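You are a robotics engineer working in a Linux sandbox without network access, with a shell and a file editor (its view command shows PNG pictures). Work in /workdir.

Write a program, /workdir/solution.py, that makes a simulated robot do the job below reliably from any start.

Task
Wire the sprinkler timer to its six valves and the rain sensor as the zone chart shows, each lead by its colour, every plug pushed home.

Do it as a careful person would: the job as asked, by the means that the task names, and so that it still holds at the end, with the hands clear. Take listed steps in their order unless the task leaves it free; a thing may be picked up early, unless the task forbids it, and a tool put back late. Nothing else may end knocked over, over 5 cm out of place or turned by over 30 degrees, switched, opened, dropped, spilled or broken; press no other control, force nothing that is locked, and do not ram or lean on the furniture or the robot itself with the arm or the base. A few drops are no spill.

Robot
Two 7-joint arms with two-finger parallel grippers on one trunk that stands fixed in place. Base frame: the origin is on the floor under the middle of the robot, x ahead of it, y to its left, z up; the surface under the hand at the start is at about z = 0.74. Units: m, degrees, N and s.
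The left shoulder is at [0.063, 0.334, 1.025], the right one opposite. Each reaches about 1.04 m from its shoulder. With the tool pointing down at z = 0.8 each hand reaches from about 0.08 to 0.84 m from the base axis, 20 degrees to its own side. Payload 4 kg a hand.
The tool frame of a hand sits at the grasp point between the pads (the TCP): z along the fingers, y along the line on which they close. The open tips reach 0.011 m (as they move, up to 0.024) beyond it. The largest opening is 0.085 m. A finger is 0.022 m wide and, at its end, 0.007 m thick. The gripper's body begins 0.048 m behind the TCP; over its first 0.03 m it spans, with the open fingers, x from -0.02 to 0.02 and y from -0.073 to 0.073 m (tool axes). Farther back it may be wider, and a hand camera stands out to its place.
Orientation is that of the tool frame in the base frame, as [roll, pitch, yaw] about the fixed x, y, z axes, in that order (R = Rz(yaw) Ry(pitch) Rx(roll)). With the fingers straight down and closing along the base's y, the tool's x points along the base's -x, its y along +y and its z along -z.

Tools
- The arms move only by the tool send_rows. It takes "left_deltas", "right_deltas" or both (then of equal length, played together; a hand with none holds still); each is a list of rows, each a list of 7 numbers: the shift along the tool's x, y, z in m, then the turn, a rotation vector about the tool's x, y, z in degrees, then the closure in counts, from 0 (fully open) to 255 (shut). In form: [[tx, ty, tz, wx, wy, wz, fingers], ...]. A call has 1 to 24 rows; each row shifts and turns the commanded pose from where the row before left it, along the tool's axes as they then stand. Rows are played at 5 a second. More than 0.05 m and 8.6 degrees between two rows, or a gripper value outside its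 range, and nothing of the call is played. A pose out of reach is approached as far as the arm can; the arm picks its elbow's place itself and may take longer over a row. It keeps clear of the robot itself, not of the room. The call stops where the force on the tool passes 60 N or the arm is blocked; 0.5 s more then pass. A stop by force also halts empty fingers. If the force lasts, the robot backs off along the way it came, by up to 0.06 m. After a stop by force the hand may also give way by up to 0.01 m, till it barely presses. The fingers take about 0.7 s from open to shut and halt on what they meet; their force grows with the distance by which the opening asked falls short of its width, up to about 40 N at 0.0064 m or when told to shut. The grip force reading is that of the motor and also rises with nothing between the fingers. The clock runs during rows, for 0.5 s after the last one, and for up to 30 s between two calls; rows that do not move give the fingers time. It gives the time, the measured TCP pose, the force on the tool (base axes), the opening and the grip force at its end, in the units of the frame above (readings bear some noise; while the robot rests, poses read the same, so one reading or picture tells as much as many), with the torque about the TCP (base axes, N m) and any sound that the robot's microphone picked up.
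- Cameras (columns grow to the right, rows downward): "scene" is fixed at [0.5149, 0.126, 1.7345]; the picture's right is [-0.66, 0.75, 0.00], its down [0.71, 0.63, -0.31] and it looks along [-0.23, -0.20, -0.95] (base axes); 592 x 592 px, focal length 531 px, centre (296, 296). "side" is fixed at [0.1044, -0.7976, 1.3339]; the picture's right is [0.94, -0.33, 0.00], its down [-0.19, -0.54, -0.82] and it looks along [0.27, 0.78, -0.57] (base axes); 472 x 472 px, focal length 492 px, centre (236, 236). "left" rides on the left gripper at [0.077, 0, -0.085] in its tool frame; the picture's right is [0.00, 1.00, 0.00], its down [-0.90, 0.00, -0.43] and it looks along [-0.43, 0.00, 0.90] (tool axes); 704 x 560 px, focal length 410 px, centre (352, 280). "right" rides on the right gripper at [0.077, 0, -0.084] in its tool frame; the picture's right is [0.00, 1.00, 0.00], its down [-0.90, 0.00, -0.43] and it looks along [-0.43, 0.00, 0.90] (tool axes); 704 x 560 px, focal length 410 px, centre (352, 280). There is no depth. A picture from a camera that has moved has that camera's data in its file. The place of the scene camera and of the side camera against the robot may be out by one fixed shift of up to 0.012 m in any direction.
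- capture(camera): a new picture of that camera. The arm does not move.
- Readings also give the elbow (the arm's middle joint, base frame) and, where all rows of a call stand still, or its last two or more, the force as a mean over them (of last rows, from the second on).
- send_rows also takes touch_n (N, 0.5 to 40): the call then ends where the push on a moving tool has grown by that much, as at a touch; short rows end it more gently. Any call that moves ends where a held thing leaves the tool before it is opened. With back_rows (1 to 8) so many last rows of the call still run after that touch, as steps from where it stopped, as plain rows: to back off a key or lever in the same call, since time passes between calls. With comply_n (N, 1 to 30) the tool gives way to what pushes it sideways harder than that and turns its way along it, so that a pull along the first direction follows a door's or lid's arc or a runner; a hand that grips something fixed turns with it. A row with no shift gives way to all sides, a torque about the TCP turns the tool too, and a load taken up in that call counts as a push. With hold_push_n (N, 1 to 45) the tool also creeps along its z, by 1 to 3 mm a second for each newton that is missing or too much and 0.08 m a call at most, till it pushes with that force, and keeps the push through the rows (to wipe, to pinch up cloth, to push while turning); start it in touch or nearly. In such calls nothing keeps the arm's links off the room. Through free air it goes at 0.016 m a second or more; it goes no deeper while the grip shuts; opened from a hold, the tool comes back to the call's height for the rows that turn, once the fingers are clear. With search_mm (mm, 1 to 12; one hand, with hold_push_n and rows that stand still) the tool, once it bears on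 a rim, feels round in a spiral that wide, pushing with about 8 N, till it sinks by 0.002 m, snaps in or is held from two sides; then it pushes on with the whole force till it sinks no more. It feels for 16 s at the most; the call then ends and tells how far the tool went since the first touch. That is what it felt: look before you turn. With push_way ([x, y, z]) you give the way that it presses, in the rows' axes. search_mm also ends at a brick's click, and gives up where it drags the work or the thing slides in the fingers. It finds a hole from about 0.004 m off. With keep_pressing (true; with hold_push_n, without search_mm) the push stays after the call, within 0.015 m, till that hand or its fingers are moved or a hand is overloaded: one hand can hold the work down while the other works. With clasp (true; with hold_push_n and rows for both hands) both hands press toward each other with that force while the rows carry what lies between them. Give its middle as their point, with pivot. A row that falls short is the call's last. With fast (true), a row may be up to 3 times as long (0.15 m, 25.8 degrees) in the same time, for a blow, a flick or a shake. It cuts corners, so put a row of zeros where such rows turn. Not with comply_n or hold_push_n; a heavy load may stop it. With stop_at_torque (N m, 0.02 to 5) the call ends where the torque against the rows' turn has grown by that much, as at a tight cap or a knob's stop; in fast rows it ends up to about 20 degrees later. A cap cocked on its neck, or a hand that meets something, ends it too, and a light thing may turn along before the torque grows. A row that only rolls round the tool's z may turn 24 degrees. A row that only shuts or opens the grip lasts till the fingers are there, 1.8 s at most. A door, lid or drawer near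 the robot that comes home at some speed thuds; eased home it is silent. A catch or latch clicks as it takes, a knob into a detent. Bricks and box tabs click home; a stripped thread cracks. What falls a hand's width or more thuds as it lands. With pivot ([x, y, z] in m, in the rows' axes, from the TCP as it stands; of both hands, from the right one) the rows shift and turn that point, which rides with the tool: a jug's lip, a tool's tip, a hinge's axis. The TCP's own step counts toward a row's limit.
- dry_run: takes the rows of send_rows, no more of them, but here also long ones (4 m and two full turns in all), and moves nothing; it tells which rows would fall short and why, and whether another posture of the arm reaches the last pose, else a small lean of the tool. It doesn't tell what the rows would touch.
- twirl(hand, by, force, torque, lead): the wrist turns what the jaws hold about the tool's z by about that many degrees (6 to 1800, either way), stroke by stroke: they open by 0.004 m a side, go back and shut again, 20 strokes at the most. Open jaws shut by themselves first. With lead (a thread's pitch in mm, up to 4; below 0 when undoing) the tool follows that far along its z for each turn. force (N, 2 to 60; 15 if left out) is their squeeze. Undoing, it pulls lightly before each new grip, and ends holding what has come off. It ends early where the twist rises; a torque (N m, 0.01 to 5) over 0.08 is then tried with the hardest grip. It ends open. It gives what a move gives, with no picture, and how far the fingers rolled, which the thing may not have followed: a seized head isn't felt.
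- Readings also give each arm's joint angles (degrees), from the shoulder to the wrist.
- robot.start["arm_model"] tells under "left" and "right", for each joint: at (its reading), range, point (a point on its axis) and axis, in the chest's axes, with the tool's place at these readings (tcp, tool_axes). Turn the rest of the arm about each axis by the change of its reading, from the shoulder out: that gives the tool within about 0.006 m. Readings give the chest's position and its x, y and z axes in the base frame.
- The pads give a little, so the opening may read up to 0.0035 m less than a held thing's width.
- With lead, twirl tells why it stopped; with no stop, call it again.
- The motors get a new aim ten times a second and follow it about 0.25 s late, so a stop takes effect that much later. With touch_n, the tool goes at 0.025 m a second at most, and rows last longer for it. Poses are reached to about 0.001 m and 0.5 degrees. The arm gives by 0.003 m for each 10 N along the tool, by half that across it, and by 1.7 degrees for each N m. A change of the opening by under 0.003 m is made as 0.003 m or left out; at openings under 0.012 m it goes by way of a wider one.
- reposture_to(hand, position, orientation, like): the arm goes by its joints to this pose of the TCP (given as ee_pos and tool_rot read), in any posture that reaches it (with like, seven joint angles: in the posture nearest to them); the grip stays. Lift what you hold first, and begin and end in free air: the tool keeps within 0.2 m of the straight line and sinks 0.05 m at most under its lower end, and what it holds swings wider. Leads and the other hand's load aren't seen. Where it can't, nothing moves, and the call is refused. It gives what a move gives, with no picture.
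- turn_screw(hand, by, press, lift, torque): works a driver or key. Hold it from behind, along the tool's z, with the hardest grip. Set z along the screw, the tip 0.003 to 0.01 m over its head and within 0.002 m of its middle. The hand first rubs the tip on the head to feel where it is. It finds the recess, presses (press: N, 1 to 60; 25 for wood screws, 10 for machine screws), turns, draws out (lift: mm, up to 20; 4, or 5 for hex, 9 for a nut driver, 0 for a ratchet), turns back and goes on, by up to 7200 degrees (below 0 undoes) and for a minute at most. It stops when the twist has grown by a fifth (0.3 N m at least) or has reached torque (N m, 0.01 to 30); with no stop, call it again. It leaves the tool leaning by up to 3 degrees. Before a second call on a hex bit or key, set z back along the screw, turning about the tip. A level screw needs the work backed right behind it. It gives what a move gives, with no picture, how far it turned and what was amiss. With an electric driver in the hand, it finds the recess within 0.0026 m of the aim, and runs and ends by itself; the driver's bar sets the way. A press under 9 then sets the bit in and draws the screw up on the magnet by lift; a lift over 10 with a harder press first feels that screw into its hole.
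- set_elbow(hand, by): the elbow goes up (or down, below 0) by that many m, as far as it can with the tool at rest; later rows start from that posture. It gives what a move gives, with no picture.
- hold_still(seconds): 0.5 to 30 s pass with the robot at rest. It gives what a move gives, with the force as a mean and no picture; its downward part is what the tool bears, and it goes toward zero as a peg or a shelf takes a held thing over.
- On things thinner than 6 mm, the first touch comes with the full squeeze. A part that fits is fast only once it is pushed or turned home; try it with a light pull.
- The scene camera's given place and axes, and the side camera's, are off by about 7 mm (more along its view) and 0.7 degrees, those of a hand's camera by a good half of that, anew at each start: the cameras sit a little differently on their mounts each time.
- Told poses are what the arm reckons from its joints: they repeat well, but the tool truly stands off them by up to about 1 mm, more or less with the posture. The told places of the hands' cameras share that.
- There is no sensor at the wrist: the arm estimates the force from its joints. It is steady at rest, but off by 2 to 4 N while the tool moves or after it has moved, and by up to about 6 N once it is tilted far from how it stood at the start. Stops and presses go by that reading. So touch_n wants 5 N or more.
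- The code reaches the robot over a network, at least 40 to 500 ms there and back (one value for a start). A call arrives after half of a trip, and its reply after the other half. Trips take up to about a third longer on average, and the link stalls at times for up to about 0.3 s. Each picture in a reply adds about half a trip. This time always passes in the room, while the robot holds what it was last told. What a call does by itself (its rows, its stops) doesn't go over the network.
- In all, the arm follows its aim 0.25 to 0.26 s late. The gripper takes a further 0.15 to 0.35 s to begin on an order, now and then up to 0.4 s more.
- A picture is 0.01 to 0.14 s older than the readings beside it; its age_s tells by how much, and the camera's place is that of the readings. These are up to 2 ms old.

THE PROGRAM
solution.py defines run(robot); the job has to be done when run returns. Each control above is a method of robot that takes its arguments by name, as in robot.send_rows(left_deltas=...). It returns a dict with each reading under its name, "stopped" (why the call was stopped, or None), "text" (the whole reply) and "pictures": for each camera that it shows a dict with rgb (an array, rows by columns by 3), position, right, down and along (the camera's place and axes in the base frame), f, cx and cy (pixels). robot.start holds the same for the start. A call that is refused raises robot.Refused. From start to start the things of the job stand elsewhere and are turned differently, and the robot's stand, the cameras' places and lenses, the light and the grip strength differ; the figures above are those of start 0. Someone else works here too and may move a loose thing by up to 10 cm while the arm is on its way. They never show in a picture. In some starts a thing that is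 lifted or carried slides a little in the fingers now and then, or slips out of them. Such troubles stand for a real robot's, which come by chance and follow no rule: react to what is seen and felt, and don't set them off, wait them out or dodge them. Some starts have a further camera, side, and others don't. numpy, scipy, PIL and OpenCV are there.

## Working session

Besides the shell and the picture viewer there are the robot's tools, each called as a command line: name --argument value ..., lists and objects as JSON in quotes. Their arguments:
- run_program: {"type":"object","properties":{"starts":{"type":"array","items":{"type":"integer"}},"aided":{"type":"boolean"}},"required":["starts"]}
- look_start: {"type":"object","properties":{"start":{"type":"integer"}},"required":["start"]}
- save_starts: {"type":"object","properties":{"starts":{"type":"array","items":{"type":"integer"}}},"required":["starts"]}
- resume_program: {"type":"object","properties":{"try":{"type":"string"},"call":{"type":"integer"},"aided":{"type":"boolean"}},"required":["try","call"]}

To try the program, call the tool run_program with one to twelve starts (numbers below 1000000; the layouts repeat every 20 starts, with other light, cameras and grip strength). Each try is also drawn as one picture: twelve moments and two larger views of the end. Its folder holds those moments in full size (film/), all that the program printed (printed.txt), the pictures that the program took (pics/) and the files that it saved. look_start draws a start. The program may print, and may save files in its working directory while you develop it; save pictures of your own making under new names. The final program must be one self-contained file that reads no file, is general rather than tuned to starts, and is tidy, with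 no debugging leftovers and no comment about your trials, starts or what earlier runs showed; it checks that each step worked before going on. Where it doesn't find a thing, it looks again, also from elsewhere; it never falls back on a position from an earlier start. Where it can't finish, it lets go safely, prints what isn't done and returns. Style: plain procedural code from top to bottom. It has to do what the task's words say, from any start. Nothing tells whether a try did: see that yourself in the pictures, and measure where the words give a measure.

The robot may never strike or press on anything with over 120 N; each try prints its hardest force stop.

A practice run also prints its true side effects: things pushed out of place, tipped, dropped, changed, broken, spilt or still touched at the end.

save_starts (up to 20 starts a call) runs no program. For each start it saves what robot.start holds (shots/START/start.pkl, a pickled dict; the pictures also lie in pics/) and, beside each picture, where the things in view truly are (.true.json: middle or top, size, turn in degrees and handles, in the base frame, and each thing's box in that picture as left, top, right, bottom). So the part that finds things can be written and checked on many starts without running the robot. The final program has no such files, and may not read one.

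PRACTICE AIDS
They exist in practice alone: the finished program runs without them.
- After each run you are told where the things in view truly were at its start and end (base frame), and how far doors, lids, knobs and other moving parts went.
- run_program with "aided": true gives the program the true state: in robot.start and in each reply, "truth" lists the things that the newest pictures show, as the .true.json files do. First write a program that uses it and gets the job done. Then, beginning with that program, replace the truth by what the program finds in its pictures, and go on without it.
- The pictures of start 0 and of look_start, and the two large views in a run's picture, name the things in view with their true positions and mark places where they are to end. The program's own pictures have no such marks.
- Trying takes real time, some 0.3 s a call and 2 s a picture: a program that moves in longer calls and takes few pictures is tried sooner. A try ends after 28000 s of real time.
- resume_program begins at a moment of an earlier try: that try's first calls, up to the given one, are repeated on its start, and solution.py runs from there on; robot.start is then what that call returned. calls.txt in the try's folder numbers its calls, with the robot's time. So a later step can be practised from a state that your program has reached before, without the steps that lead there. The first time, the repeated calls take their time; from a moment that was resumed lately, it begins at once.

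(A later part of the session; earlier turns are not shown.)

run_program --starts '[0,1,2,4,6,7,8,10,11,12,14,16]' --aided true

```text
start 0: the program ran to its end; ended at 1591 s after 692 calls; force stops 0; side effects: none; picture: runs/026_start0/film.png
truly, at the start (base frame, m): orange lead middle [0.365, -0.431, 0.752]; orange plug middle [0.342, -0.331, 0.755], turned -159.0 degrees; orange plug middle [0.378, -0.33, 0.755], turned -51.0 degrees; yellow lead middle [0.319, 0.238, 0.752]; yellow plug middle [0.301, 0.138, 0.755], turned -106.0 degrees; yellow plug middle [0.337, 0.138, 0.755], turned -66.0 degrees; red lead middle [0.387, 0.239, 0.752]; red plug middle [0.369, 0.138, 0.755], turned -49.0 degrees; red plug middle [0.405, 0.138, 0.755], turned -82.0 degrees; white lead middle [0.454, 0.239, 0.752]; white plug middle [0.437, 0.138, 0.755], turned -72.0 degrees; white plug middle [0.473, 0.139, 0.755], turned -30.0 degrees; green lead middle [0.433, -0.427, 0.752]; green plug middle [0.41, -0.328, 0.755], turned -74.0 degrees; green plug middle [0.446, -0.326, 0.755], turned 5.0 degrees; blue lead middle [0.523, 0.239, 0.752]
truly, at the end (base frame, m): orange lead middle [0.365, -0.431, 0.752]; orange plug middle [0.342, -0.331, 0.755], turned -175.0 degrees; orange plug middle [0.378, -0.33, 0.755], turned -177.0 degrees; yellow lead middle [0.319, 0.238, 0.752]; yellow plug middle [0.301, 0.138, 0.755], turned -143.0 degrees; yellow plug middle [0.336, 0.138, 0.755], turned -156.0 degrees; red lead middle [0.39, 0.162, 0.758]; red plug middle [0.467, 0.16, 0.758], turned -170.0 degrees; red plug middle [0.469, 0.079, 0.747], turned 154.0 degrees; white lead middle [0.451, 0.239, 0.752]; white plug middle [0.437, 0.139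, 0.755], turned 92.0 degrees; white plug middle [0.452, 0.139, 0.755], turned -102.0 degrees; green lead middle [0.433, -0.427, 0.752]; green plug middle [0.41, -0.328, 0.755], turned 179.0 degrees; green plug middle [0.444, -0.326, 0.755], turned -73.0 degrees; blue lead middle [0.383, -0.198, 0.829]

start 1: the program ran to its end; ended at 1443 s after 681 calls; force stops 1, the hardest at 62 N; side effects: none; picture: runs/026_start1/film.png
truly, at the start (base frame, m): orange lead middle [0.292, -0.439, 0.752]; orange plug middle [0.271, -0.339, 0.755], turned -160.0 degrees; orange plug middle [0.307, -0.338, 0.755], turned -53.0 degrees; yellow lead middle [0.285, 0.253, 0.752]; yellow plug middle [0.259, 0.154, 0.755], turned -111.0 degrees; yellow plug middle [0.295, 0.151, 0.755], turned -71.0 degrees; red lead middle [0.353, 0.248, 0.752]; red plug middle [0.327, 0.149, 0.755], turned -54.0 degrees; red plug middle [0.363, 0.146, 0.755], turned -87.0 degrees; white lead middle [0.421, 0.242, 0.752]; white plug middle [0.395, 0.143, 0.755], turned -77.0 degrees; white plug middle [0.43, 0.14, 0.755], turned -35.0 degrees; green lead middle [0.36, -0.437, 0.752]; green plug middle [0.339, -0.337, 0.755], turned -75.0 degrees; green plug middle [0.375, -0.337, 0.755], turned 4.0 degrees; blue lead middle [0.489, 0.236, 0.752]
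truly, at the end (base frame, m): orange lead middle [0.292, -0.439, 0.752]; orange plug middle [0.271, -0.339, 0.755], turned 5.0 degrees; orange plug middle [0.307, -0.338, 0.755], turned 4.0 degrees; yellow lead middle [0.285, 0.253, 0.752]; yellow plug middle [0.259, 0.154, 0.755], turned 108.0 degrees; yellow plug middle [0.293, 0.152, 0.755], turned -112.0 degrees; red lead middle [0.315, -0.064, 0.82]; red plug middle [0.428, -0.068, 0.803], turned 75.0 degrees; red plug middle [0.258, -0.071, 0.746], turned 11.0 degrees; white lead middle [0.421, 0.242, 0.752]; white plug middle [0.395, 0.143, 0.755], turned -14.0 degrees; white plug middle [0.429, 0.14, 0.755], turned -106.0 degrees; green lead middle [0.359, -0.437, 0.752]; green plug middle [0.337, -0.338, 0.755], turned 79.0 degrees; green plug middle [0.372, -0.337, 0.755], turned 86.0 degrees; blue lead middle [0.368, -0.175, 0.898]

start 2: the program ran to its end; ended at 1643 s after 665 calls; force stops 2, the hardest at 129 N; side effects: none; picture: runs/026_start2/film.png
truly, at the start (base frame, m): orange lead middle [0.304, -0.488, 0.752]; orange plug middle [0.282, -0.389, 0.755], turned -159.0 degrees; orange plug middle [0.318, -0.387, 0.755], turned -52.0 degrees; yellow lead middle [0.263, 0.189, 0.752]; yellow plug middle [0.252, 0.088, 0.755], turned -102.0 degrees; yellow plug middle [0.288, 0.09, 0.755], turned -62.0 degrees; red lead middle [0.331, 0.194, 0.752]; red plug middle [0.32, 0.092, 0.755], turned -46.0 degrees; red plug middle [0.356, 0.095, 0.755], turned -79.0 degrees; white lead middle [0.399, 0.199, 0.752]; white plug middle [0.388, 0.097, 0.755], turned -68.0 degrees; white plug middle [0.423, 0.099, 0.755], turned -26.0 degrees; green lead middle [0.372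, -0.485, 0.752]; green plug middle [0.35, -0.386, 0.755], turned -74.0 degrees; green plug middle [0.386, -0.384, 0.755], turned 4.0 degrees; blue lead middle [0.467, 0.203, 0.752]
truly, at the end (base frame, m): orange lead middle [0.304, -0.488, 0.752]; orange plug middle [0.282, -0.388, 0.755], turned 65.0 degrees; orange plug middle [0.318, -0.387, 0.755], turned 57.0 degrees; yellow lead middle [0.262, 0.189, 0.752]; yellow plug middle [0.251, 0.088, 0.755], turned 157.0 degrees; yellow plug middle [0.285, 0.089, 0.755], turned -126.0 degrees; red lead middle [0.374, 0.123, 0.754]; red plug middle [0.403, 0.07, 0.758], turned 138.0 degrees; red plug middle [0.44, 0.099, 0.757], turned 152.0 degrees; white lead middle [0.4, 0.199, 0.752]; white plug middle [0.392, 0.097, 0.755], turned -94.0 degrees; white plug middle [0.42, 0.1, 0.755], turned -94.0 degrees; green lead middle [0.359, -0.473, 0.752]; green plug middle [0.331, -0.373, 0.755], turned -96.0 degrees; green plug middle [0.369, -0.374, 0.755], turned 47.0 degrees; blue lead middle [0.519, -0.414, 0.753]

start 4: the program ran to its end; ended at 1503 s after 748 calls; force stops 0; side effects: none; picture: runs/026_start4/film.png
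truly, at the start (base frame, m): orange lead middle [0.309, -0.339, 0.752]; orange plug middle [0.279, -0.241, 0.755], turned -155.0 degrees; orange plug middle [0.315, -0.237, 0.755], turned -48.0 degrees; yellow lead middle [0.28, 0.35, 0.752]; yellow plug middle [0.256, 0.251, 0.755], turned -109.0 degrees; yellow plug middle [0.292, 0.249, 0.755], turned -69.0 degrees; red lead middle [0.348, 0.347, 0.752]; red plug middle [0.324, 0.247, 0.755], turned -53.0 degrees; red plug middle [0.36, 0.245, 0.755], turned -86.0 degrees; white lead middle [0.416, 0.343, 0.752]; white plug middle [0.392, 0.243, 0.755], turned -75.0 degrees; white plug middle [0.428, 0.241, 0.755], turned -34.0 degrees; green lead middle [0.376, -0.331, 0.752]; green plug middle [0.347, -0.233, 0.755], turned -70.0 degrees; green plug middle [0.383, -0.229, 0.755], turned 9.0 degrees; blue lead middle [0.484, 0.338, 0.752]
truly, at the end (base frame, m): orange lead middle [0.309, -0.339, 0.752]; orange plug middle [0.279, -0.241, 0.755], turned 147.0 degrees; orange plug middle [0.315, -0.237, 0.755], turned 129.0 degrees; yellow lead middle [0.28, 0.35, 0.752]; yellow plug middle [0.256, 0.251, 0.755], turned 162.0 degrees; yellow plug middle [0.292, 0.249, 0.755], turned -116.0 degrees; red lead middle [0.414, 0.103, 0.788]; red plug middle [0.44, 0.236, 0.758], turned -33.0 degrees; red plug middle [0.438, 0.041, 0.802], turned 75.0 degrees; white lead middle [0.415, 0.342, 0.752]; white plug middle [0.388, 0.243, 0.755], turned 171.0 degrees; white plug middle [0.418, 0.241, 0.755], turned -66.0 degrees; green lead middle [0.376, -0.331, 0.752]; green plug middle [0.347, -0.233, 0.755], turned 85.0 degrees; green plug middle [0.382, -0.229, 0.755], turned -52.0 degrees; blue lead middle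 [0.461, 0.228, 0.752]

start 6: the program ran to its end; ended at 1943 s after 940 calls; force stops 5, the hardest at 77 N; side effects: none; picture: runs/026_start6/film.png
truly, at the start (base frame, m): orange lead middle [0.316, -0.391, 0.752]; orange plug middle [0.295, -0.291, 0.755], turned -160.0 degrees; orange plug middle [0.331, -0.29, 0.755], turned -53.0 degrees; yellow lead middle [0.268, 0.297, 0.752]; yellow plug middle [0.25, 0.197, 0.755], turned -106.0 degrees; yellow plug middle [0.286, 0.197, 0.755], turned -66.0 degrees; red lead middle [0.336, 0.298, 0.752]; red plug middle [0.318, 0.197, 0.755], turned -49.0 degrees; red plug middle [0.354, 0.197, 0.755], turned -82.0 degrees; white lead middle [0.404, 0.298, 0.752]; white plug middle [0.386, 0.197, 0.755], turned -72.0 degrees; white plug middle [0.422, 0.197, 0.755], turned -30.0 degrees; green lead middle [0.384, -0.388, 0.752]; green plug middle [0.363, -0.289, 0.755], turned -75.0 degrees; green plug middle [0.399, -0.288, 0.755], turned 4.0 degrees; blue lead middle [0.472, 0.298, 0.752]
truly, at the end (base frame, m): orange lead middle [0.316, -0.391, 0.752]; orange plug middle [0.295, -0.291, 0.755], turned 50.0 degrees; orange plug middle [0.331, -0.29, 0.755], turned 39.0 degrees; yellow lead middle [0.268, 0.297, 0.752]; yellow plug middle [0.25, 0.197, 0.755], turned 81.0 degrees; yellow plug middle [0.284, 0.197, 0.755], turned -126.0 degrees; red lead middle [0.368, 0.045, 0.834]; red plug middle [0.446, -0.001, 0.802], turned -105.0 degrees; red plug middle [0.338, 0.099, 0.83], turned -90.0 degrees; white lead middle [0.401, 0.295, 0.752]; white plug middle [0.386, 0.192, 0.755], turned 136.0 degrees; white plug middle [0.421, 0.197, 0.755], turned -128.0 degrees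; green lead middle [0.383, -0.39, 0.752]; green plug middle [0.363, -0.289, 0.755], turned 99.0 degrees; green plug middle [0.399, -0.291, 0.755], turned -65.0 degrees; blue lead middle [0.418, -0.045, 0.877]

start 7: the program ran to its end; ended at 1433 s after 581 calls; force stops 0; side effects: none; picture: runs/026_start7/film.png
truly, at the start (base frame, m): orange lead middle [0.352, -0.378, 0.752]; orange plug middle [0.334, -0.277, 0.755], turned -162.0 degrees; orange plug middle [0.37, -0.277, 0.755], turned -54.0 degrees; yellow lead middle [0.318, 0.297, 0.752]; yellow plug middle [0.3, 0.197, 0.755], turned -106.0 degrees; yellow plug middle [0.336, 0.197, 0.755], turned -66.0 degrees; red lead middle [0.386, 0.298, 0.752]; red plug middle [0.368, 0.197, 0.755], turned -49.0 degrees; red plug middle [0.404, 0.197, 0.755], turned -82.0 degrees; white lead middle [0.454, 0.298, 0.752]; white plug middle [0.436, 0.197, 0.755], turned -72.0 degrees; white plug middle [0.472, 0.197, 0.755], turned -30.0 degrees; green lead middle [0.42, -0.377, 0.752]; green plug middle [0.402, -0.277, 0.755], turned -77.0 degrees; green plug middle [0.438, -0.277, 0.755], turned 2.0 degrees; blue lead middle [0.522, 0.298, 0.752]
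truly, at the end (base frame, m): orange lead middle [0.352, -0.378, 0.752]; orange plug middle [0.334, -0.277, 0.755], turned 78.0 degrees; orange plug middle [0.37, -0.277, 0.755], turned 52.0 degrees; yellow lead middle [0.318, 0.297, 0.752]; yellow plug middle [0.3, 0.197, 0.755], turned -89.0 degrees; yellow plug middle [0.335, 0.197, 0.755], turned -88.0 degrees; red lead middle [0.514, 0.16, 0.772]; red plug middle [0.515, 0.179, 0.757], turned -134.0 degrees; red plug middle [0.5, 0.227, 0.756], turned -114.0 degrees; white lead middle [0.461, 0.301, 0.752]; white plug middle [0.437, 0.202, 0.755], turned -76.0 degrees; white plug middle [0.455, 0.2, 0.755], turned 111.0 degrees; green lead middle [0.42, -0.377, 0.752]; green plug middle [0.402, -0.277, 0.755], turned 66.0 degrees; green plug middle [0.437, -0.277, 0.755], turned -58.0 degrees; blue lead middle [0.523, 0.18, 0.753]

start 8: the program ran to its end; ended at 1528 s after 651 calls; force stops 0; side effects: none; picture: runs/026_start8/film.png
truly, at the start (base frame, m): orange lead middle [0.352, -0.328, 0.752]; orange plug middle [0.334, -0.227, 0.755], turned -162.0 degrees; orange plug middle [0.37, -0.227, 0.755], turned -54.0 degrees; yellow lead middle [0.321, 0.352, 0.752]; yellow plug middle [0.298, 0.253, 0.755], turned -109.0 degrees; yellow plug middle [0.334, 0.251, 0.755], turned -69.0 degrees; red lead middle [0.389, 0.349, 0.752]; red plug middle [0.366, 0.249, 0.755], turned -52.0 degrees; red plug middle [0.402, 0.247, 0.755], turned -85.0 degrees; white lead middle [0.456, 0.345, 0.752]; white plug middle [0.434, 0.246, 0.755], turned -75.0 degrees; white plug middle [0.47, 0.244, 0.755], turned -33.0 degrees; green lead middle [0.42, -0.327, 0.752]; green plug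 middle [0.402, -0.227, 0.755], turned -77.0 degrees; green plug middle [0.438, -0.227, 0.755], turned 2.0 degrees; blue lead middle [0.525, 0.342, 0.752]
truly, at the end (base frame, m): orange lead middle [0.353, -0.328, 0.752]; orange plug middle [0.336, -0.227, 0.755], turned 18.0 degrees; orange plug middle [0.372, -0.227, 0.755], turned 7.0 degrees; yellow lead middle [0.319, 0.356, 0.752]; yellow plug middle [0.297, 0.256, 0.755], turned -117.0 degrees; yellow plug middle [0.332, 0.255, 0.755], turned -47.0 degrees; red lead middle [0.44, 0.053, 0.898]; red plug middle [0.51, 0.037, 0.802], turned 75.0 degrees; red plug middle [0.396, 0.13, 0.83], turned 93.0 degrees; white lead middle [0.454, 0.352, 0.752]; white plug middle [0.432, 0.251, 0.755], turned 158.0 degrees; white plug middle [0.467, 0.253, 0.755], turned 28.0 degrees; green lead middle [0.421, -0.328, 0.752]; green plug middle [0.404, -0.228, 0.755], turned 5.0 degrees; green plug middle [0.438, -0.228, 0.755], turned 13.0 degrees; blue lead middle [0.544, -0.169, 0.785]

start 10: the program ran to its end; ended at 1160 s after 541 calls; force stops 0; side effects: none; picture: runs/026_start10/film.png
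truly, at the start (base frame, m): orange lead middle [0.322, -0.404, 0.752]; orange plug middle [0.317, -0.302, 0.755], turned -169.0 degrees; orange plug middle [0.353, -0.306, 0.755], turned -62.0 degrees; yellow lead middle [0.301, 0.25, 0.752]; yellow plug middle [0.281, 0.15, 0.755], turned -106.0 degrees; yellow plug middle [0.317, 0.149, 0.755], turned -71.0 degrees; red lead middle [0.369, 0.249, 0.752]; red plug middle [0.349, 0.149, 0.755], turned -50.0 degrees; red plug middle [0.385, 0.149, 0.755], turned -83.0 degrees; white lead middle [0.437, 0.249, 0.752]; white plug middle [0.417, 0.148, 0.755], turned -73.0 degrees; white plug middle [0.453, 0.148, 0.755], turned -31.0 degrees; green lead middle [0.389, -0.413, 0.752]; green plug middle [0.385, -0.311, 0.755], turned -85.0 degrees; green plug middle [0.421, -0.316, 0.755], turned -6.0 degrees; blue lead middle [0.505, 0.247, 0.752]
truly, at the end (base frame, m): orange lead middle [0.322, -0.404, 0.752]; orange plug middle [0.317, -0.302, 0.755], turned 173.0 degrees; orange plug middle [0.353, -0.306, 0.755], turned 171.0 degrees; yellow lead middle [0.301, 0.25, 0.752]; yellow plug middle [0.281, 0.15, 0.755], turned 16.0 degrees; yellow plug middle [0.316, 0.149, 0.755], turned -99.0 degrees; red lead middle [0.438, -0.005, 0.903]; red plug middle [0.493, -0.037, 0.803], turned 75.0 degrees; red plug middle [0.385, 0.062, 0.831], turned 180.0 degrees; white lead middle [0.437, 0.249, 0.752]; white plug middle [0.417, 0.148, 0.755], turned -37.0 degrees; white plug middle [0.456, 0.149, 0.755], turned -50.0 degrees; green lead middle [0.389, -0.412, 0.752]; green plug middle [0.385, -0.311, 0.755], turned 54.0 degrees; green plug middle [0.419, -0.316, 0.755], turned -64.0 degrees; blue lead middle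 [0.454, -0.064, 0.815]

start 11: the program ran to its end; ended at 1662 s after 688 calls; force stops 0; side effects: pressed on job bench with the arm or base; picture: runs/026_start11/film.png
truly, at the start (base frame, m): orange lead middle [0.406, -0.365, 0.752]; orange plug middle [0.391, -0.264, 0.755], turned -163.0 degrees; orange plug middle [0.427, -0.265, 0.755], turned -56.0 degrees; yellow lead middle [0.361, 0.3, 0.752]; yellow plug middle [0.342, 0.2, 0.755], turned -107.0 degrees; yellow plug middle [0.378, 0.2, 0.755], turned -67.0 degrees; red lead middle [0.43, 0.3, 0.752]; red plug middle [0.41, 0.199, 0.755], turned -50.0 degrees; red plug middle [0.446, 0.199, 0.755], turned -83.0 degrees; white lead middle [0.497, 0.299, 0.752]; white plug middle [0.478, 0.198, 0.755], turned -73.0 degrees; white plug middle [0.514, 0.198, 0.755], turned -31.0 degrees; green lead middle [0.474, -0.367, 0.752]; green plug middle [0.459, -0.266, 0.755], turned -79.0 degrees; green plug middle [0.495, -0.267, 0.755], turned 0.0 degrees; blue lead middle [0.566, 0.297, 0.752]
truly, at the end (base frame, m): orange lead middle [0.406, -0.365, 0.752]; orange plug middle [0.39, -0.264, 0.755], turned -28.0 degrees; orange plug middle [0.426, -0.265, 0.755], turned 38.0 degrees; yellow lead middle [0.361, 0.3, 0.752]; yellow plug middle [0.342, 0.2, 0.755], turned -167.0 degrees; yellow plug middle [0.378, 0.2, 0.755], turned -119.0 degrees; red lead middle [0.517, 0.154, 0.777]; red plug middle [0.546, 0.192, 0.763], turned -158.0 degrees; red plug middle [0.549, 0.249, 0.755], turned 123.0 degrees; white lead middle [0.496, 0.298, 0.752]; white plug middle [0.478, 0.198, 0.755], turned -175.0 degrees; white plug middle [0.506, 0.197, 0.755], turned -74.0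 degrees; green lead middle [0.463, -0.37, 0.752]; green plug middle [0.458, -0.266, 0.755], turned 74.0 degrees; green plug middle [0.492, -0.276, 0.755], turned 22.0 degrees; blue lead middle [0.454, -0.087, 0.867]

start 12: the program ran to its end; ended at 1519 s after 708 calls; force stops 0; side effects: none; picture: runs/026_start12/film.png
truly, at the start (base frame, m): orange lead middle [0.363, -0.329, 0.752]; orange plug middle [0.344, -0.228, 0.755], turned -161.0 degrees; orange plug middle [0.38, -0.228, 0.755], turned -54.0 degrees; yellow lead middle [0.312, 0.357, 0.752]; yellow plug middle [0.293, 0.257, 0.755], turned -107.0 degrees; yellow plug middle [0.329, 0.257, 0.755], turned -67.0 degrees; red lead middle [0.38, 0.357, 0.752]; red plug middle [0.361, 0.256, 0.755], turned -50.0 degrees; red plug middle [0.397, 0.256, 0.755], turned -83.0 degrees; white lead middle [0.448, 0.356, 0.752]; white plug middle [0.429, 0.256, 0.755], turned -73.0 degrees; white plug middle [0.465, 0.255, 0.755], turned -31.0 degrees; green lead middle [0.431, -0.327, 0.752]; green plug middle [0.412, -0.227, 0.755], turned -76.0 degrees; green plug middle [0.448, -0.227, 0.755], turned 3.0 degrees; blue lead middle [0.516, 0.355, 0.752]
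truly, at the end (base frame, m): orange lead middle [0.363, -0.329, 0.752]; orange plug middle [0.344, -0.228, 0.755], turned 9.0 degrees; orange plug middle [0.38, -0.228, 0.755], turned 7.0 degrees; yellow lead middle [0.312, 0.357, 0.752]; yellow plug middle [0.293, 0.257, 0.755], turned 118.0 degrees; yellow plug middle [0.328, 0.257, 0.755], turned -99.0 degrees; red lead middle [0.345, 0.066, 0.835]; red plug middle [0.447, 0.057, 0.802], turned 75.0 degrees; red plug middle [0.307, 0.057, 0.761], turned 18.0 degrees; white lead middle [0.448, 0.356, 0.752]; white plug middle [0.429, 0.256, 0.755], turned -3.0 degrees; white plug middle [0.464, 0.255, 0.755], turned -99.0 degrees; green lead middle [0.431, -0.327, 0.752]; green plug middle [0.412, -0.227, 0.755], turned -66.0 degrees; green plug middle [0.448, -0.227, 0.755], turned -65.0 degrees; blue lead middle [0.374, -0.056, 0.849]

start 14: the program ran to its end; ended at 1586 s after 744 calls; force stops 0; side effects: none; picture: runs/026_start14/film.png
truly, at the start (base frame, m): orange lead middle [0.366, -0.391, 0.752]; orange plug middle [0.344, -0.291, 0.755], turned -159.0 degrees; orange plug middle [0.38, -0.29, 0.755], turned -52.0 degrees; yellow lead middle [0.318, 0.297, 0.752]; yellow plug middle [0.3, 0.197, 0.755], turned -106.0 degrees; yellow plug middle [0.336, 0.197, 0.755], turned -66.0 degrees; red lead middle [0.386, 0.298, 0.752]; red plug middle [0.368, 0.197, 0.755], turned -49.0 degrees; red plug middle [0.404, 0.197, 0.755], turned -82.0 degrees; white lead middle [0.454, 0.298, 0.752]; white plug middle [0.436, 0.197, 0.755], turned -72.0 degrees; white plug middle [0.472, 0.197, 0.755], turned -30.0 degrees; green lead middle [0.434, -0.388, 0.752]; green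 plug middle [0.412, -0.288, 0.755], turned -75.0 degrees; green plug middle [0.448, -0.287, 0.755], turned 4.0 degrees; blue lead middle [0.522, 0.298, 0.752]
truly, at the end (base frame, m): orange lead middle [0.365, -0.391, 0.752]; orange plug middle [0.343, -0.291, 0.755], turned -107.0 degrees; orange plug middle [0.379, -0.29, 0.755], turned -118.0 degrees; yellow lead middle [0.318, 0.297, 0.752]; yellow plug middle [0.3, 0.197, 0.755], turned 81.0 degrees; yellow plug middle [0.335, 0.197, 0.755], turned -107.0 degrees; red lead middle [0.415, 0.033, 0.842]; red plug middle [0.503, 0.007, 0.802], turned 75.0 degrees; red plug middle [0.444, 0.111, 0.769], turned 77.0 degrees; white lead middle [0.454, 0.298, 0.752]; white plug middle [0.436, 0.197, 0.755], turned -92.0 degrees; white plug middle [0.469, 0.197, 0.755], turned -165.0 degrees; green lead middle [0.433, -0.388, 0.752]; green plug middle [0.411, -0.288, 0.755], turned -134.0 degrees; green plug middle [0.444, -0.287, 0.755], turned -58.0 degrees; blue lead middle [0.486, 0.088, 0.778]

start 16: the program ran to its end; ended at 1401 s after 611 calls; force stops 0; side effects: none; picture: runs/026_start16/film.png
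truly, at the start (base frame, m): orange lead middle [0.363, -0.272, 0.752]; orange plug middle [0.334, -0.174, 0.755], turned -155.0 degrees; orange plug middle [0.369, -0.17, 0.755], turned -48.0 degrees; yellow lead middle [0.318, 0.397, 0.752]; yellow plug middle [0.3, 0.297, 0.755], turned -106.0 degrees; yellow plug middle [0.336, 0.297, 0.755], turned -66.0 degrees; red lead middle [0.386, 0.398, 0.752]; red plug middle [0.368, 0.297, 0.755], turned -49.0 degrees; red plug middle [0.404, 0.297, 0.755], turned -82.0 degrees; white lead middle [0.454, 0.398, 0.752]; white plug middle [0.436, 0.297, 0.755], turned -72.0 degrees; white plug middle [0.472, 0.297, 0.755], turned -30.0 degrees; green lead middle [0.43, -0.264, 0.752]; green plug middle [0.401, -0.166, 0.755], turned -70.0 degrees; green plug middle [0.437, -0.162, 0.755], turned 8.0 degrees; blue lead middle [0.522, 0.398, 0.752]
truly, at the end (base frame, m): orange lead middle [0.363, -0.272, 0.752]; orange plug middle [0.334, -0.174, 0.755], turned 77.0 degrees; orange plug middle [0.369, -0.17, 0.755], turned 54.0 degrees; yellow lead middle [0.322, 0.394, 0.752]; yellow plug middle [0.3, 0.297, 0.755], turned -84.0 degrees; yellow plug middle [0.351, 0.291, 0.755], turned -77.0 degrees; red lead middle [0.514, 0.309, 0.754]; red plug middle [0.455, 0.245, 0.748], turned -107.0 degrees; red plug middle [0.581, 0.25, 0.746], turned 133.0 degrees; white lead middle [0.454, 0.398, 0.752]; white plug middle [0.436, 0.297, 0.755], turned 57.0 degrees; white plug middle [0.47, 0.297, 0.755], turned 140.0 degrees; green lead middle [0.43, -0.264, 0.752]; green plug middle [0.401, -0.166, 0.755], turned 73.0 degrees; green plug middle [0.435, -0.163, 0.755], turned -45.0 degrees; blue lead middle [0.484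, 0.049, 0.902]
```

```bash
cd /workdir; cat > tmp/steps.sh <<'E'
#!/bin/bash
for d in "$@"; do echo "== $d"; grep -E "^(==== LEAD|-- |FAILED|RESULT|INJECT|BRUSH|STRAY|Traceback)" $d/printed.txt | awk '/LEAD/{printf "\n%s %s:", $3,$4; next} /^-- /{printf " %s", substr($2,1,8); next} /^FAILED/{printf "!"; next} /^INJECT/{printf "*"; next} /^BRUSH/{printf "b"; next} /^STRAY/{printf "(s%.2f)",$2; next} /^RESULT/{printf "  => %s %s", $4,$5} /Traceback/{print} END{print ""}'; done
E
chmod +x tmp/steps.sh; tmp/steps.sh runs/026_start* | grep -v '^$'
```

```text
== runs/026_start0
purple F2b: pick first_ha catch*! pick first_ha catch plug_por second_h plug_val  => ['port', 'valve']
blue F5: pick first_ha catch plug_por second_h*! pick! pick! pick! pick! pick! pick! pick!  => ['port'] 
red G4: pick first_ha*! first_ha*! pick first_ha catch! catch! pickbbb! pickbbb! pickbbb! pickbbb!  => [] 
== runs/026_start1
purple F2: pick first_ha catch*(s0.00)! pick first_ha catch! catch! pick! pick first_ha catch! catch! pickbbb! pick first_ha!  => [] 
blue G1: pick first_ha catch*(s0.94) plug_por second_h plug_val  => ['port', 'valve']
red F6: pick first_ha catch plug_por second_h plug_val*! pick! pickbbb! pick! pick! pick! pick! pick!  => ['port'] 
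== runs/026_start10
purple F1: pick first_ha*! pick! pick first_ha catch plug_por second_h plug_val  => ['port', 'valve']
blue F4: pick first_ha catch plug_por*! second_h! pick first_ha catch(s0.71)! catch(s0.73)! pick! pick! pick! pick!  => [] 
red F5: pick first_ha catch plug_por second_h*! pick first_ha plug_val  => ['port', 'valve']
== runs/026_start11
purple F2b: pick first_ha catch*! pick first_ha catch! catch! pick first_ha catch(s0.88)! catch(s0.93) plug_por second_h plug_val  => ['port', 'valve']
blue F5: pick first_ha catch plug_por second_h*! pick first_ha plug_val! pick first_ha plug_val  => ['port', 'valve']
red G4: pick first_ha*! first_ha*! pick! pick first_ha catch! catch! pick first_ha! first_ha catch! catch!  => [] 
== runs/026_start12
purple F2: pick first_ha catch*(s0.00)! pick first_ha catch! catch! pickbbb! pickbbb! pickbbb! pickbbb! pickbbb!  => [] 
blue G1: pick first_ha catch*(s0.90) plug_por second_h plug_val  => ['port', 'valve']
red F6: pick first_ha catch plug_por second_h plug_val*! pick! pick! pick! pickbbb! pickbbb! pick! pick!  => ['port'] 
== runs/026_start14
purple F1: pick first_ha*! pickbbb! pick first_ha catch plug_por second_h plug_val  => ['port', 'valve']
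blue F4: pick first_ha catch plug_por*! second_h catch(s0.91)! catch(s0.92)! pick first_ha catch(s0.53)! catch(s0.60)! pick first_ha! first_ha! pick first_ha catch(s0.69)!  => [] 
red F5: pick first_ha catch plug_por second_h*! pick! pick! pick! pick! pick! pick! pick!  => ['port'] 
== runs/026_start16
purple F4: pick first_ha catch plug_por*! second_h catch(s0.93) plug_por second_h! second_h! pick first_ha plug_val  => ['port', 'valve']
blue F6: pick first_ha catch plug_por second_h plug_val*! pick first_ha plug_val  => ['port', 'valve']
red F1: pick first_ha*! pick first_ha catch! catch! pick first_ha catch(s0.94)! catch(s0.96)! pick first_ha catch(s0.84)! catch(s0.92)! pick!  => [] 
== runs/026_start2
purple F5: pick first_ha catch plug_por second_h*! pick! pick! pick! pick! pick! pick! pick!  => ['port'] 
blue F1: pick first_ha*! pickbbb! pickbbb! pickb! pick! pick first_ha catch! catch! pick first_ha!  => [] 
red F2b: pick first_ha catch*! pick! pick first_ha catch! catch! pick first_ha catch(s0.70)! catch(s0.71)! pickbbb! pickbbb!  => [] 
== runs/026_start4
purple F6: pick first_ha catch plug_por second_h plug_val*! pick! pick! pick! pick first_ha plug_val  => ['port', 'valve']
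blue F2: pick first_ha catch*(s0.00)! pick! pick first_ha! first_ha! pick first_ha! first_ha catch(s0.97)! catch(s0.97)! pickb!  => [] 
red F4: pick first_ha catch plug_por*! second_h catch(s0.51)! catch(s0.85) plug_por second_h! second_h! pick! pick! pick! pick!  => ['port'] 
== runs/026_start6
purple F4: pick first_ha catch plug_por*! second_h catch(s0.95) plug_por! plug_por! pick first_ha! first_ha! pick first_ha catch(s0.62)! catch(s0.62)! pick first_ha catch(s0.57)!  => [] 
blue F6: pick first_ha catch plug_por second_h plug_val*! pick! pick! pick! pick first_ha plug_val  => ['port', 'valve']
red F1: pick first_ha*! pick first_ha catch plug_por second_h plug_val  => ['port', 'valve']
== runs/026_start7
purple G1: pick first_ha catch*(s0.95) plug_por second_h plug_val  => ['port', 'valve']
blue G4: pick first_ha*! first_ha*! pick first_ha catch! catch! pickbbb! pick first_ha catch(s0.92)! catch(s0.95)! pickbbb!  => [] 
red F2: pick first_ha catch*(s0.16)! pickbbb! pick first_ha catch! catch! pick! pick first_ha catch(s0.83)! catch(s0.93)! pick!  => [] 
== runs/026_start8
purple G4: pick first_ha*! first_ha*! pick first_ha catch! catch! pick first_ha catch! catch(s0.97)! pick first_ha catch(s0.97)! catch(s0.98)!  => [] 
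blue F2b: pick first_ha catch*! pick first_ha catch(s0.98)! catch(s0.97)! pickbbb! pick first_ha catch(s0.85) plug_por second_h! second_h! pick! pick!  => ['port'] 
red G1: pick first_ha catch*(s0.92) plug_por second_h plug_val  => ['port', 'valve']
```

```bash
cd /workdir; for d in 1 2 6 11; do echo == $d; grep -n -E "passed|60 N|blocked|force on the tool (was|pass|reach)" runs/026_start$d/printed.txt | cut -c1-300 | head -12; done
```

```text
== 1
365:  #254 682.1 send l [0.3914, -0.325, 0.9853] [170, -56, -28] F [1.7, 1.1, -0.4] w 0.052 q [71, 39, -4, 90, 93, 30, -118] ['stops so far: 1', 'stopped in row 5 (right hand): the arm was blocked (hand on the other arm); the commanded pose is now the measured one']
366:  #255 684.7 send l [0.4164, -0.3528, 0.9884] [167, -58, -28] F [2.8, -0.3, 10.8] w 0.052 q [70, 42, -3, 86, 99, 26, -122] ['stops so far: 2, the hardest at 62 N', 'stopped in row 11 (right hand): the force on the tool passed its limit at 62 N (the readings are from after the stop) (hand on the 
== 2
283:  #201 439.2 send r [0.2837, -0.2272, 0.8076] [-178, 0, 102] F [-0.2, -1.4, 0.0] w 0.0267 q [30, 22, 7, 140, -8, 20, 86] ['stops so far: 1, the hardest at 60 N', 'stopped in row 7 (right hand): the force on the tool passed its limit at 60 N (the readings are from after the stop); the commanded p
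286:  #202 441.7 send r [0.2842, -0.2268, 1.0006] [-178, 0, 102] F [-0.4, -0.4, -1.0] w 0.0267 q [33, -4, 8, 119, 1, 66, 77] ['stops so far: 1, the hardest at 60 N']
287:  #203 449.1 repo r [0.3862, -0.561, 1.06] [180, 0, -90] F [-0.4, 0.2, -1.2] w 0.0267 q [-33, 13, 3, 89, -1, 78, -53] ['stops so far: 1, the hardest at 60 N']
288:  #204 449.8 send r [0.3863, -0.5608, 1.06] [180, 0, -90] F [-0.4, 0.2, -1.1] w 0.0267 q [-33, 13, 3, 89, -1, 78, -53] ['stops so far: 1, the hardest at 60 N']
292:  #206 453.8 repo r [0.3061, -0.2204, 1.0602] [-180, 0, -90] F [1.7, -2.1, -0.4] w 0.0267 q [18, -5, -5, 108, 0, 76, -113] ['stops so far: 1, the hardest at 60 N']
293:  #207 454.6 send r [0.3064, -0.2206, 1.0602] [180, 0, -90] F [1.7, -2.1, -0.4] w 0.0267 q [18, -5, -5, 108, 0, 76, -113] ['stops so far: 1, the hardest at 60 N']
297:  #209 458.4 send r [0.3063, -0.22, 1.0604] [-180, 0, 5] F [-0.7, -0.6, 1.8] w 0.0267 q [22, -5, -1, 108, 0, 76, -18] ['stops so far: 1, the hardest at 60 N']
298:  #210 462.1 send r [0.2178, -0.2432, 0.9244] [-177, 1, 103] F [1.2, -0.3, -0.2] w 0.0267 q [37, -6, 8, 137, 1, 51, 73] ['stops so far: 1, the hardest at 60 N']
301:  #212 467.4 send r [0.2849, -0.2266, 0.844] [-177, 1, 103] F [-1.1, -1.0, 0.3] w 0.0267 q [32, 16, 9, 136, -4, 32, 84] ['stops so far: 1, the hardest at 60 N']
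302:  #213 468.2 send r [0.2856, -0.2257, 0.8453] [-177, 1, 103] F [0.0, -1.5, -0.2] w 0.0267 q [33, 16, 9, 136, -4, 32, 83] ['stops so far: 1, the hardest at 60 N']
306:  #215 471.2 send r [0.2852, -0.2297, 0.808] [-177, 1, 103] F [-0.6, -1.0, 0.8] w 0.0267 q [30, 22, 8, 139, -8, 22, 87] ['stops so far: 1, the hardest at 60 N', "stopped in row 8 (right hand): the force on the tool changed by as much as was asked; the commanded pose now lies on the row's line, a
311:  #216 474.0 send r [0.2861, -0.2304, 1.0303] [-177, 1, 103] F [0.4, 0.1, -2.3] w 0.0267 q [34, -5, 9, 114, 1, 73, 78] ['stops so far: 1, the hardest at 60 N']
== 6
652:  #514 920.2 send r [0.4035, -0.2339, 0.9104] [-151, -34, -1] F [-3.8, -0.6, -5.1] w 0.014 q [-70, 41, -81, 147, -45, -13, 60] ['stops so far: 1, the hardest at 67 N', 'stopped in row 10 (left hand): the force on the tool passed its limit at 67 N (the readings are from after the stop) (hand on t
654:  #516 923.6 send l [0.4339, -0.2542, 1.0945] [176, -62, -15] F [-0.4, 3.8, 5.3] w 0.0524 q [72, 33, -8, 84, 79, 54, -106] ['stops so far: 2, the hardest at 67 N', 'stopped in row 3 (left hand): the force on the tool passed its limit at 60 N (the readings are from after the stop) (hand on the ot
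655:  #517 925.6 send l [0.4372, -0.2594, 1.0982] [168, -65, -8] F [2.0, 0.4, 4.0] w 0.0524 q [72, 33, -7, 86, 83, 53, -114] ['stops so far: 3, the hardest at 77 N', 'stopped in row 5 (left hand): the force on the tool passed its limit at 77 N (the readings are from after the stop) (hand on the othe
656:  #518 928.4 send l [0.443, -0.2692, 1.0898] [160, -63, -1] F [0.3, 1.1, 5.2] w 0.052 q [71, 33, -7, 86, 85, 48, -118] ['stops so far: 4, the hardest at 77 N', 'stopped in row 9 (right hand): the force on the tool passed its limit at 70 N (the readings are from after the stop) (hand on the other
659:  #521 934.9 send l [0.4464, -0.2645, 1.0962] [154, -60, 6] F [-0.1, 4.2, 5.2] w 0.0516 q [70, 33, -8, 84, 81, 49, -118] ['stops so far: 5, the hardest at 77 N', 'stopped in row 8 (left hand): the force on the tool passed its limit at 65 N (the readings are from after the stop) (hand on the othe
== 11
141:  #107 291.8 send r [0.6031, -0.3846, 0.9121] [90, 17, 165] F [2.7, 2.0, 0.9] w 0.0848 q [-57, 124, -133, 72, 52, 84, 175] ['right hand out of reach, approached as far as the arm can: row 9 (row 9: joint 2, 7 at its end (1 is at the shoulder); short by 0.002 m and ', 'the right upper arm leant o
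152:  #115 321.6 send r [0.5942, -0.4019, 0.9256] [91, 20, 163] F [1.0, 3.3, 2.6] w 0.0848 q [-58, 124, -137, 74, 55, 86, 174] ['right hand out of reach, approached as far as the arm can: row 2 (row 2: joint 2, 7 at its end (1 is at the shoulder); short by 0.003 m and ', 'the right upper arm leant o
153:  #116 323.8 send r [0.5853, -0.4157, 0.938] [92, 24, 162] F [0.3, 3.4, 1.0] w 0.0848 q [-59, 125, -142, 77, 58, 87, 174] ['right hand out of reach, approached as far as the arm can: row 2 (row 2: joint 2, 7 at its end (1 is at the shoulder); short by 0.005 m and ', 'the right upper arm leant on
174:  #130 361.2 send r [0.5832, -0.4288, 0.9415] [92, 28, 161] F [-0.1, 3.6, 0.4] w 0.0853 q [-58, 126, -146, 78, 61, 90, 176] ['right hand out of reach, approached as far as the arm can: row 2 (row 2: joint 2, 7 at its end (1 is at the shoulder); short by 0.006 m and ', 'the right upper arm leant 
183:  #135 367.7 send r [0.5822, -0.436, 0.9485] [92, 28, 160] F [2.8, 2.5, 0.4] w 0.0853 q [-58, 126, -148, 78, 62, 90, 174] ['the right upper arm leant on something, up to 67 N', 'hardest press of base, trunk or arm so far: 74 N', 'stops so far: 5', 'stopped in row 3 (right hand): the arm was bloc
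797:  #579 1346.8 send l [0.6075, 0.3174, 0.9259] [-91, 20, -180] F [-2.1, 1.8, 3.5] w 0.0853 q [-39, 123, -151, 63, 60, 100, 175] ['the left upper arm leant on something, up to 80 N', 'hardest press of base, trunk or arm so far: 74 N', 'stops so far: 6', 'stopped in row 9 (left hand): the arm was b
808:  #587 1374.7 send l [0.6078, 0.3169, 0.9234] [-92, 20, -180] F [-1.3, -1.0, -1.5] w 0.0848 q [-39, 123, -151, 63, 61, 100, 175] ['the left upper arm leant on something, up to 34 N', 'hardest press of base, trunk or arm so far: 74 N', 'stops so far: 7', 'stopped in row 2 (left hand): the arm was
809:  #588 1375.8 send l [0.6078, 0.3208, 0.9292] [-92, 22, -180] F [-2.5, -0.5, -0.6] w 0.0848 q [-38, 123, -155, 63, 63, 102, 175] ['left hand out of reach, approached as far as the arm can: row 3 (row 3: joint 2, 7 at its end (1 is at the shoulder); short by 0.013 m and 5', 'the left upper arm le
815:  #592 1380.8 send l [0.6086, 0.323, 0.9324] [-92, 23, -180] F [-1.2, -0.7, -0.9] w 0.0853 q [-37, 123, -157, 64, 64, 102, 176] ['the left upper arm leant on something, up to 28 N', 'hardest press of base, trunk or arm so far: 74 N', 'stops so far: 9', 'stopped in row 2 (left hand): the arm was 
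818:  #593 1381.9 send l [0.6089, 0.3267, 0.9372] [-92, 24, -179] F [-0.7, -1.0, -1.9] w 0.0853 q [-36, 123, -161, 64, 67, 104, 176] ['the left upper arm leant on something, up to 30 N', 'hardest press of base, trunk or arm so far: 74 N', 'stops so far: 10', 'stopped in row 2 (left hand): the arm wa
829:  #601 1410.5 send l [0.6087, 0.3315, 0.9402] [-92, 25, -179] F [-0.5, -0.4, -0.6] w 0.0853 q [-35, 123, -165, 64, 69, 106, 176] ['left hand out of reach, approached as far as the arm can: row 2 (row 2: joint 2, 3, 7 at its end (1 is at the shoulder); short by 0.004 m an', 'the left upper arm le
830:  #602 1411.6 send l [0.6079, 0.334, 0.9438] [-92, 27, -179] F [-2.3, 0.4, -1.2] w 0.0853 q [-33, 123, -168, 64, 71, 107, 176] ['left hand out of reach, approached as far as the arm can: row 2 (row 2: joint 2, 3, 7 at its end (1 is at the shoulder); short by 0.004 m an', 'the left upper arm lean
```

```bash
cd /workdir; cl(){ sed -E "s/'stops so far[^']*',? ?//; s/\[\]$//" | cut -c1-${1:-260}; }; echo START2; sed -n '268,284p' runs/026_start2/printed.txt | cl; n=$(grep -n -m1 "129 N" runs/026_start2/printed.txt | cut -d: -f1); echo ...; sed -n "$((n-22)),$((n+3))p" runs/026_start2/printed.txt | cl 330
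```

```text
START2
PLUGS 
  #192 422.0 repo r [0.3062, -0.2205, 1.0599] [-180, 0, -90] F [1.5, -1.5, 1.4] w 0.0267 q [17, -5, -6, 109, 0, 76, -113] 
  #193 422.8 send r [0.3065, -0.2206, 1.0598] [-180, 0, -90] F [1.5, -1.5, 1.3] w 0.0267 q [17, -5, -6, 108, 0, 76, -113] 
  #194 capture right
        T [] INHAND 
PLUGS [(np.float64(0.8901051733378319), array([ 0.2816, -0.2144,  0.7555]), array([ 0.225 , -0.9744,  0.    ])), (np.float64(0.661721724934907), array([ 0.2796, -0.2044,  0.7555]), array([ 0.1736, -0.9848,  0.    ]))]
  #195 426.6 send r [0.3067, -0.2205, 1.06] [-180, 0, 3] F [1.1, -1.0, -1.2] w 0.0267 q [22, -5, -1, 108, 0, 76, -20] 
  #196 430.4 send r [0.2133, -0.23, 0.9237] [-180, 0, 100] F [-0.2, -1.9, 2.4] w 0.0267 q [39, -7, 5, 139, 1, 48, 65] 
  #197 capture right
        T [] INHAND 
  #198 435.6 send r [0.2813, -0.2182, 0.8445] [180, 0, 100] F [1.0, 0.5, 1.1] w 0.0267 q [35, 14, 10, 139, -5, 28, 80] 
  #199 436.4 send r [0.2824, -0.218, 0.8445] [180, 0, 100] F [1.4, 0.5, 0.4] w 0.0267 q [35, 14, 10, 138, -6, 28, 80] 
  #200 capture right
        T [] INHAND 
NEAR (np.float64(0.9368156039494263), array([ 0.2816, -0.2174,  0.7555]), array([ 0.225 , -0.9744,  0.    ])) STEREO 0.9911 [0. 2. 5.]
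  #201 439.2 send r [0.2837, -0.2272, 0.8076] [-178, 0, 102] F [-0.2, -1.4, 0.0] w 0.0267 q [30, 22, 7, 140, -8, 20, 86] ['stopped in row 7 (right hand): the force on the tool passed its limit at 60 N (the readings are from after the stop); the commanded pose 
FAILED pick
...
MEET 40 [ 0.446  -0.4139  0.895 ] [0.0014 0.004  0.1395] 0
  #408 964.5 send r [0.3865, -0.5603, 1.0601] [-180, 0, -6] F [0.6, -0.9, -0.2] w 0.0267 q [-43, 13, -9, 89, 2, 78, 27] ['hardest press of base, trunk or arm so far: 56 N', ]
  #409 968.2 send r [0.2948, -0.446, 0.9236] [-180, 0, 93] F [0.5, -1.9, 1.3] w 0.0267 q [-46, 5, -21, 128, 3, 48, 116] ['hardest press of base, trunk or arm so far: 56 N', ]
  #410 975.1 repo l [0.4327, -0.1628, 1.047] [180, -55, -40] F [1.2, -1.5, 1.5] w 0.0264 q [59, 18, -3, 111, 97, 19, -110] ['hardest press of base, trunk or arm so far: 56 N', ]
  #411 capture right
        T [] INHAND 
  #412 980.3 send r [0.3652, -0.4427, 0.8437] [-180, 0, 93] F [-0.2, -0.3, 0.2] w 0.0267 q [-37, 23, -21, 125, 15, 34, 98] ['hardest press of base, trunk or arm so far: 56 N', ]
  #413 981.1 send r [0.3649, -0.4428, 0.8451] [-180, 0, 93] F [0.7, -0.8, -0.5] w 0.0267 q [-37, 23, -21, 125, 15, 34, 98] ['hardest press of base, trunk or arm so far: 56 N', ]
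  #414 capture right
        T [] INHAND 
NEAR (np.float64(0.7480617157365913), array([ 0.3636, -0.4294,  0.7555]), array([ 0.0523, -0.9986,  0.    ])) STEREO 0.9944 [0. 0. 1.]
  #415 984.4 send r [0.3644, -0.4423, 0.7913] [-180, 0, 93] F [0.2, 0.0, 0.3] w 0.0267 q [-33, 31, -16, 128, 20, 24, 94] ['hardest press of base, trunk or arm so far: 56 N', ]
  #416 986.0 send r [0.3639, -0.4433, 0.7759] [180, 0, 93] F [-0.8, -0.2, 6.4] w 0.0267 q [-32, 33, -14, 129, 22, 20, 92] ['hardest press of base, trunk or arm so far: 56 N', ]
  #417 988.2 send r [0.3664, -0.4433, 0.7766] [179, 0, 93] F [0.9, -2.2, 5.8] w 0.0129 q [-31, 33, -14, 129, 22, 20, 92] ['hardest press of base, trunk or arm so far: 56 N', ]
  #418 990.6 send r [0.3645, -0.4231, 0.8999] [180, 0, 93] F [1.3, -0.4, -1.5] w 0.0132 q [-39, 15, -26, 122, 9, 45, 100] ['hardest press of base, trunk or arm so far: 56 N', ]
  #419 capture right
        T [] INHAND 

-- first_handover
  #420 994.9 send r [0.364, -0.4238, 0.8991] [-180, 0, -20] F [1.2, -1.3, -0.9] w 0.0132 q [-19, 14, -2, 122, 0, 44, -3] ['hardest press of base, trunk or arm so far: 56 N', ]
  #421 997.8 send r [0.3895, -0.4277, 0.8958] [176, -32, 11] F [0.3, 0.6, -1.7] w 0.0132 q [-86, 19, -65, 145, -40, -3, 78] ['right hand out of reach, approached as far as the arm can: row 8 (row 8: joint 4 at its end (1 is at the shoulder); short by 0.004 m and 8.0', 'hardest press of base, trunk or arm so far: 56 N', ]
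  #422 1000.4 send l [0.3974, -0.3671, 1.0332] [179, -55, -40] F [0.5, 11.3, 3.8] w 0.0257 q [69, 40, -10, 76, 74, 35, -87] ['hardest press of base, trunk or arm so far: 56 N', ]
  #423 1001.7 send l [0.3901, -0.373, 0.9789] [177, -54, -39] F [0.8, -0.5, 1.9] w 0.0515 q [71, 44, -7, 79, 79, 30, -96] ['hardest press of base, trunk or arm so far: 56 N', 'stopped in row 4 (left hand): the force on the tool passed its limit at 129 N (the readings are from after the stop) (hand on the other arm)']
  #424 1004.5 send l [0.444, -0.3971, 0.9238] [176, -55, -37] F [7.3, 10.4, 18.4] w 0.0515 q [69, 52, -3, 72, 84, 25, -101] ['hardest press of base, trunk or arm so far: 56 N', ]
  #425 1005.9 send l [0.441, -0.3983, 0.9139] [178, -55, -39] F [5.4, 6.2, 7.3] w 0.0 q [70, 54, -3, 72, 85, 26, -102] ['hardest press of base, trunk or arm so far: 56 N', ]
  #426 1007.5 send l [0.4507, -0.3929, 0.9091] [-180, -55, -39] F [14.0, 5.1, 4.4] w 0.0502 q [70, 54, -3, 71, 83, 28, -101] ['hardest press of base, trunk or arm so far: 56 N', ]
```

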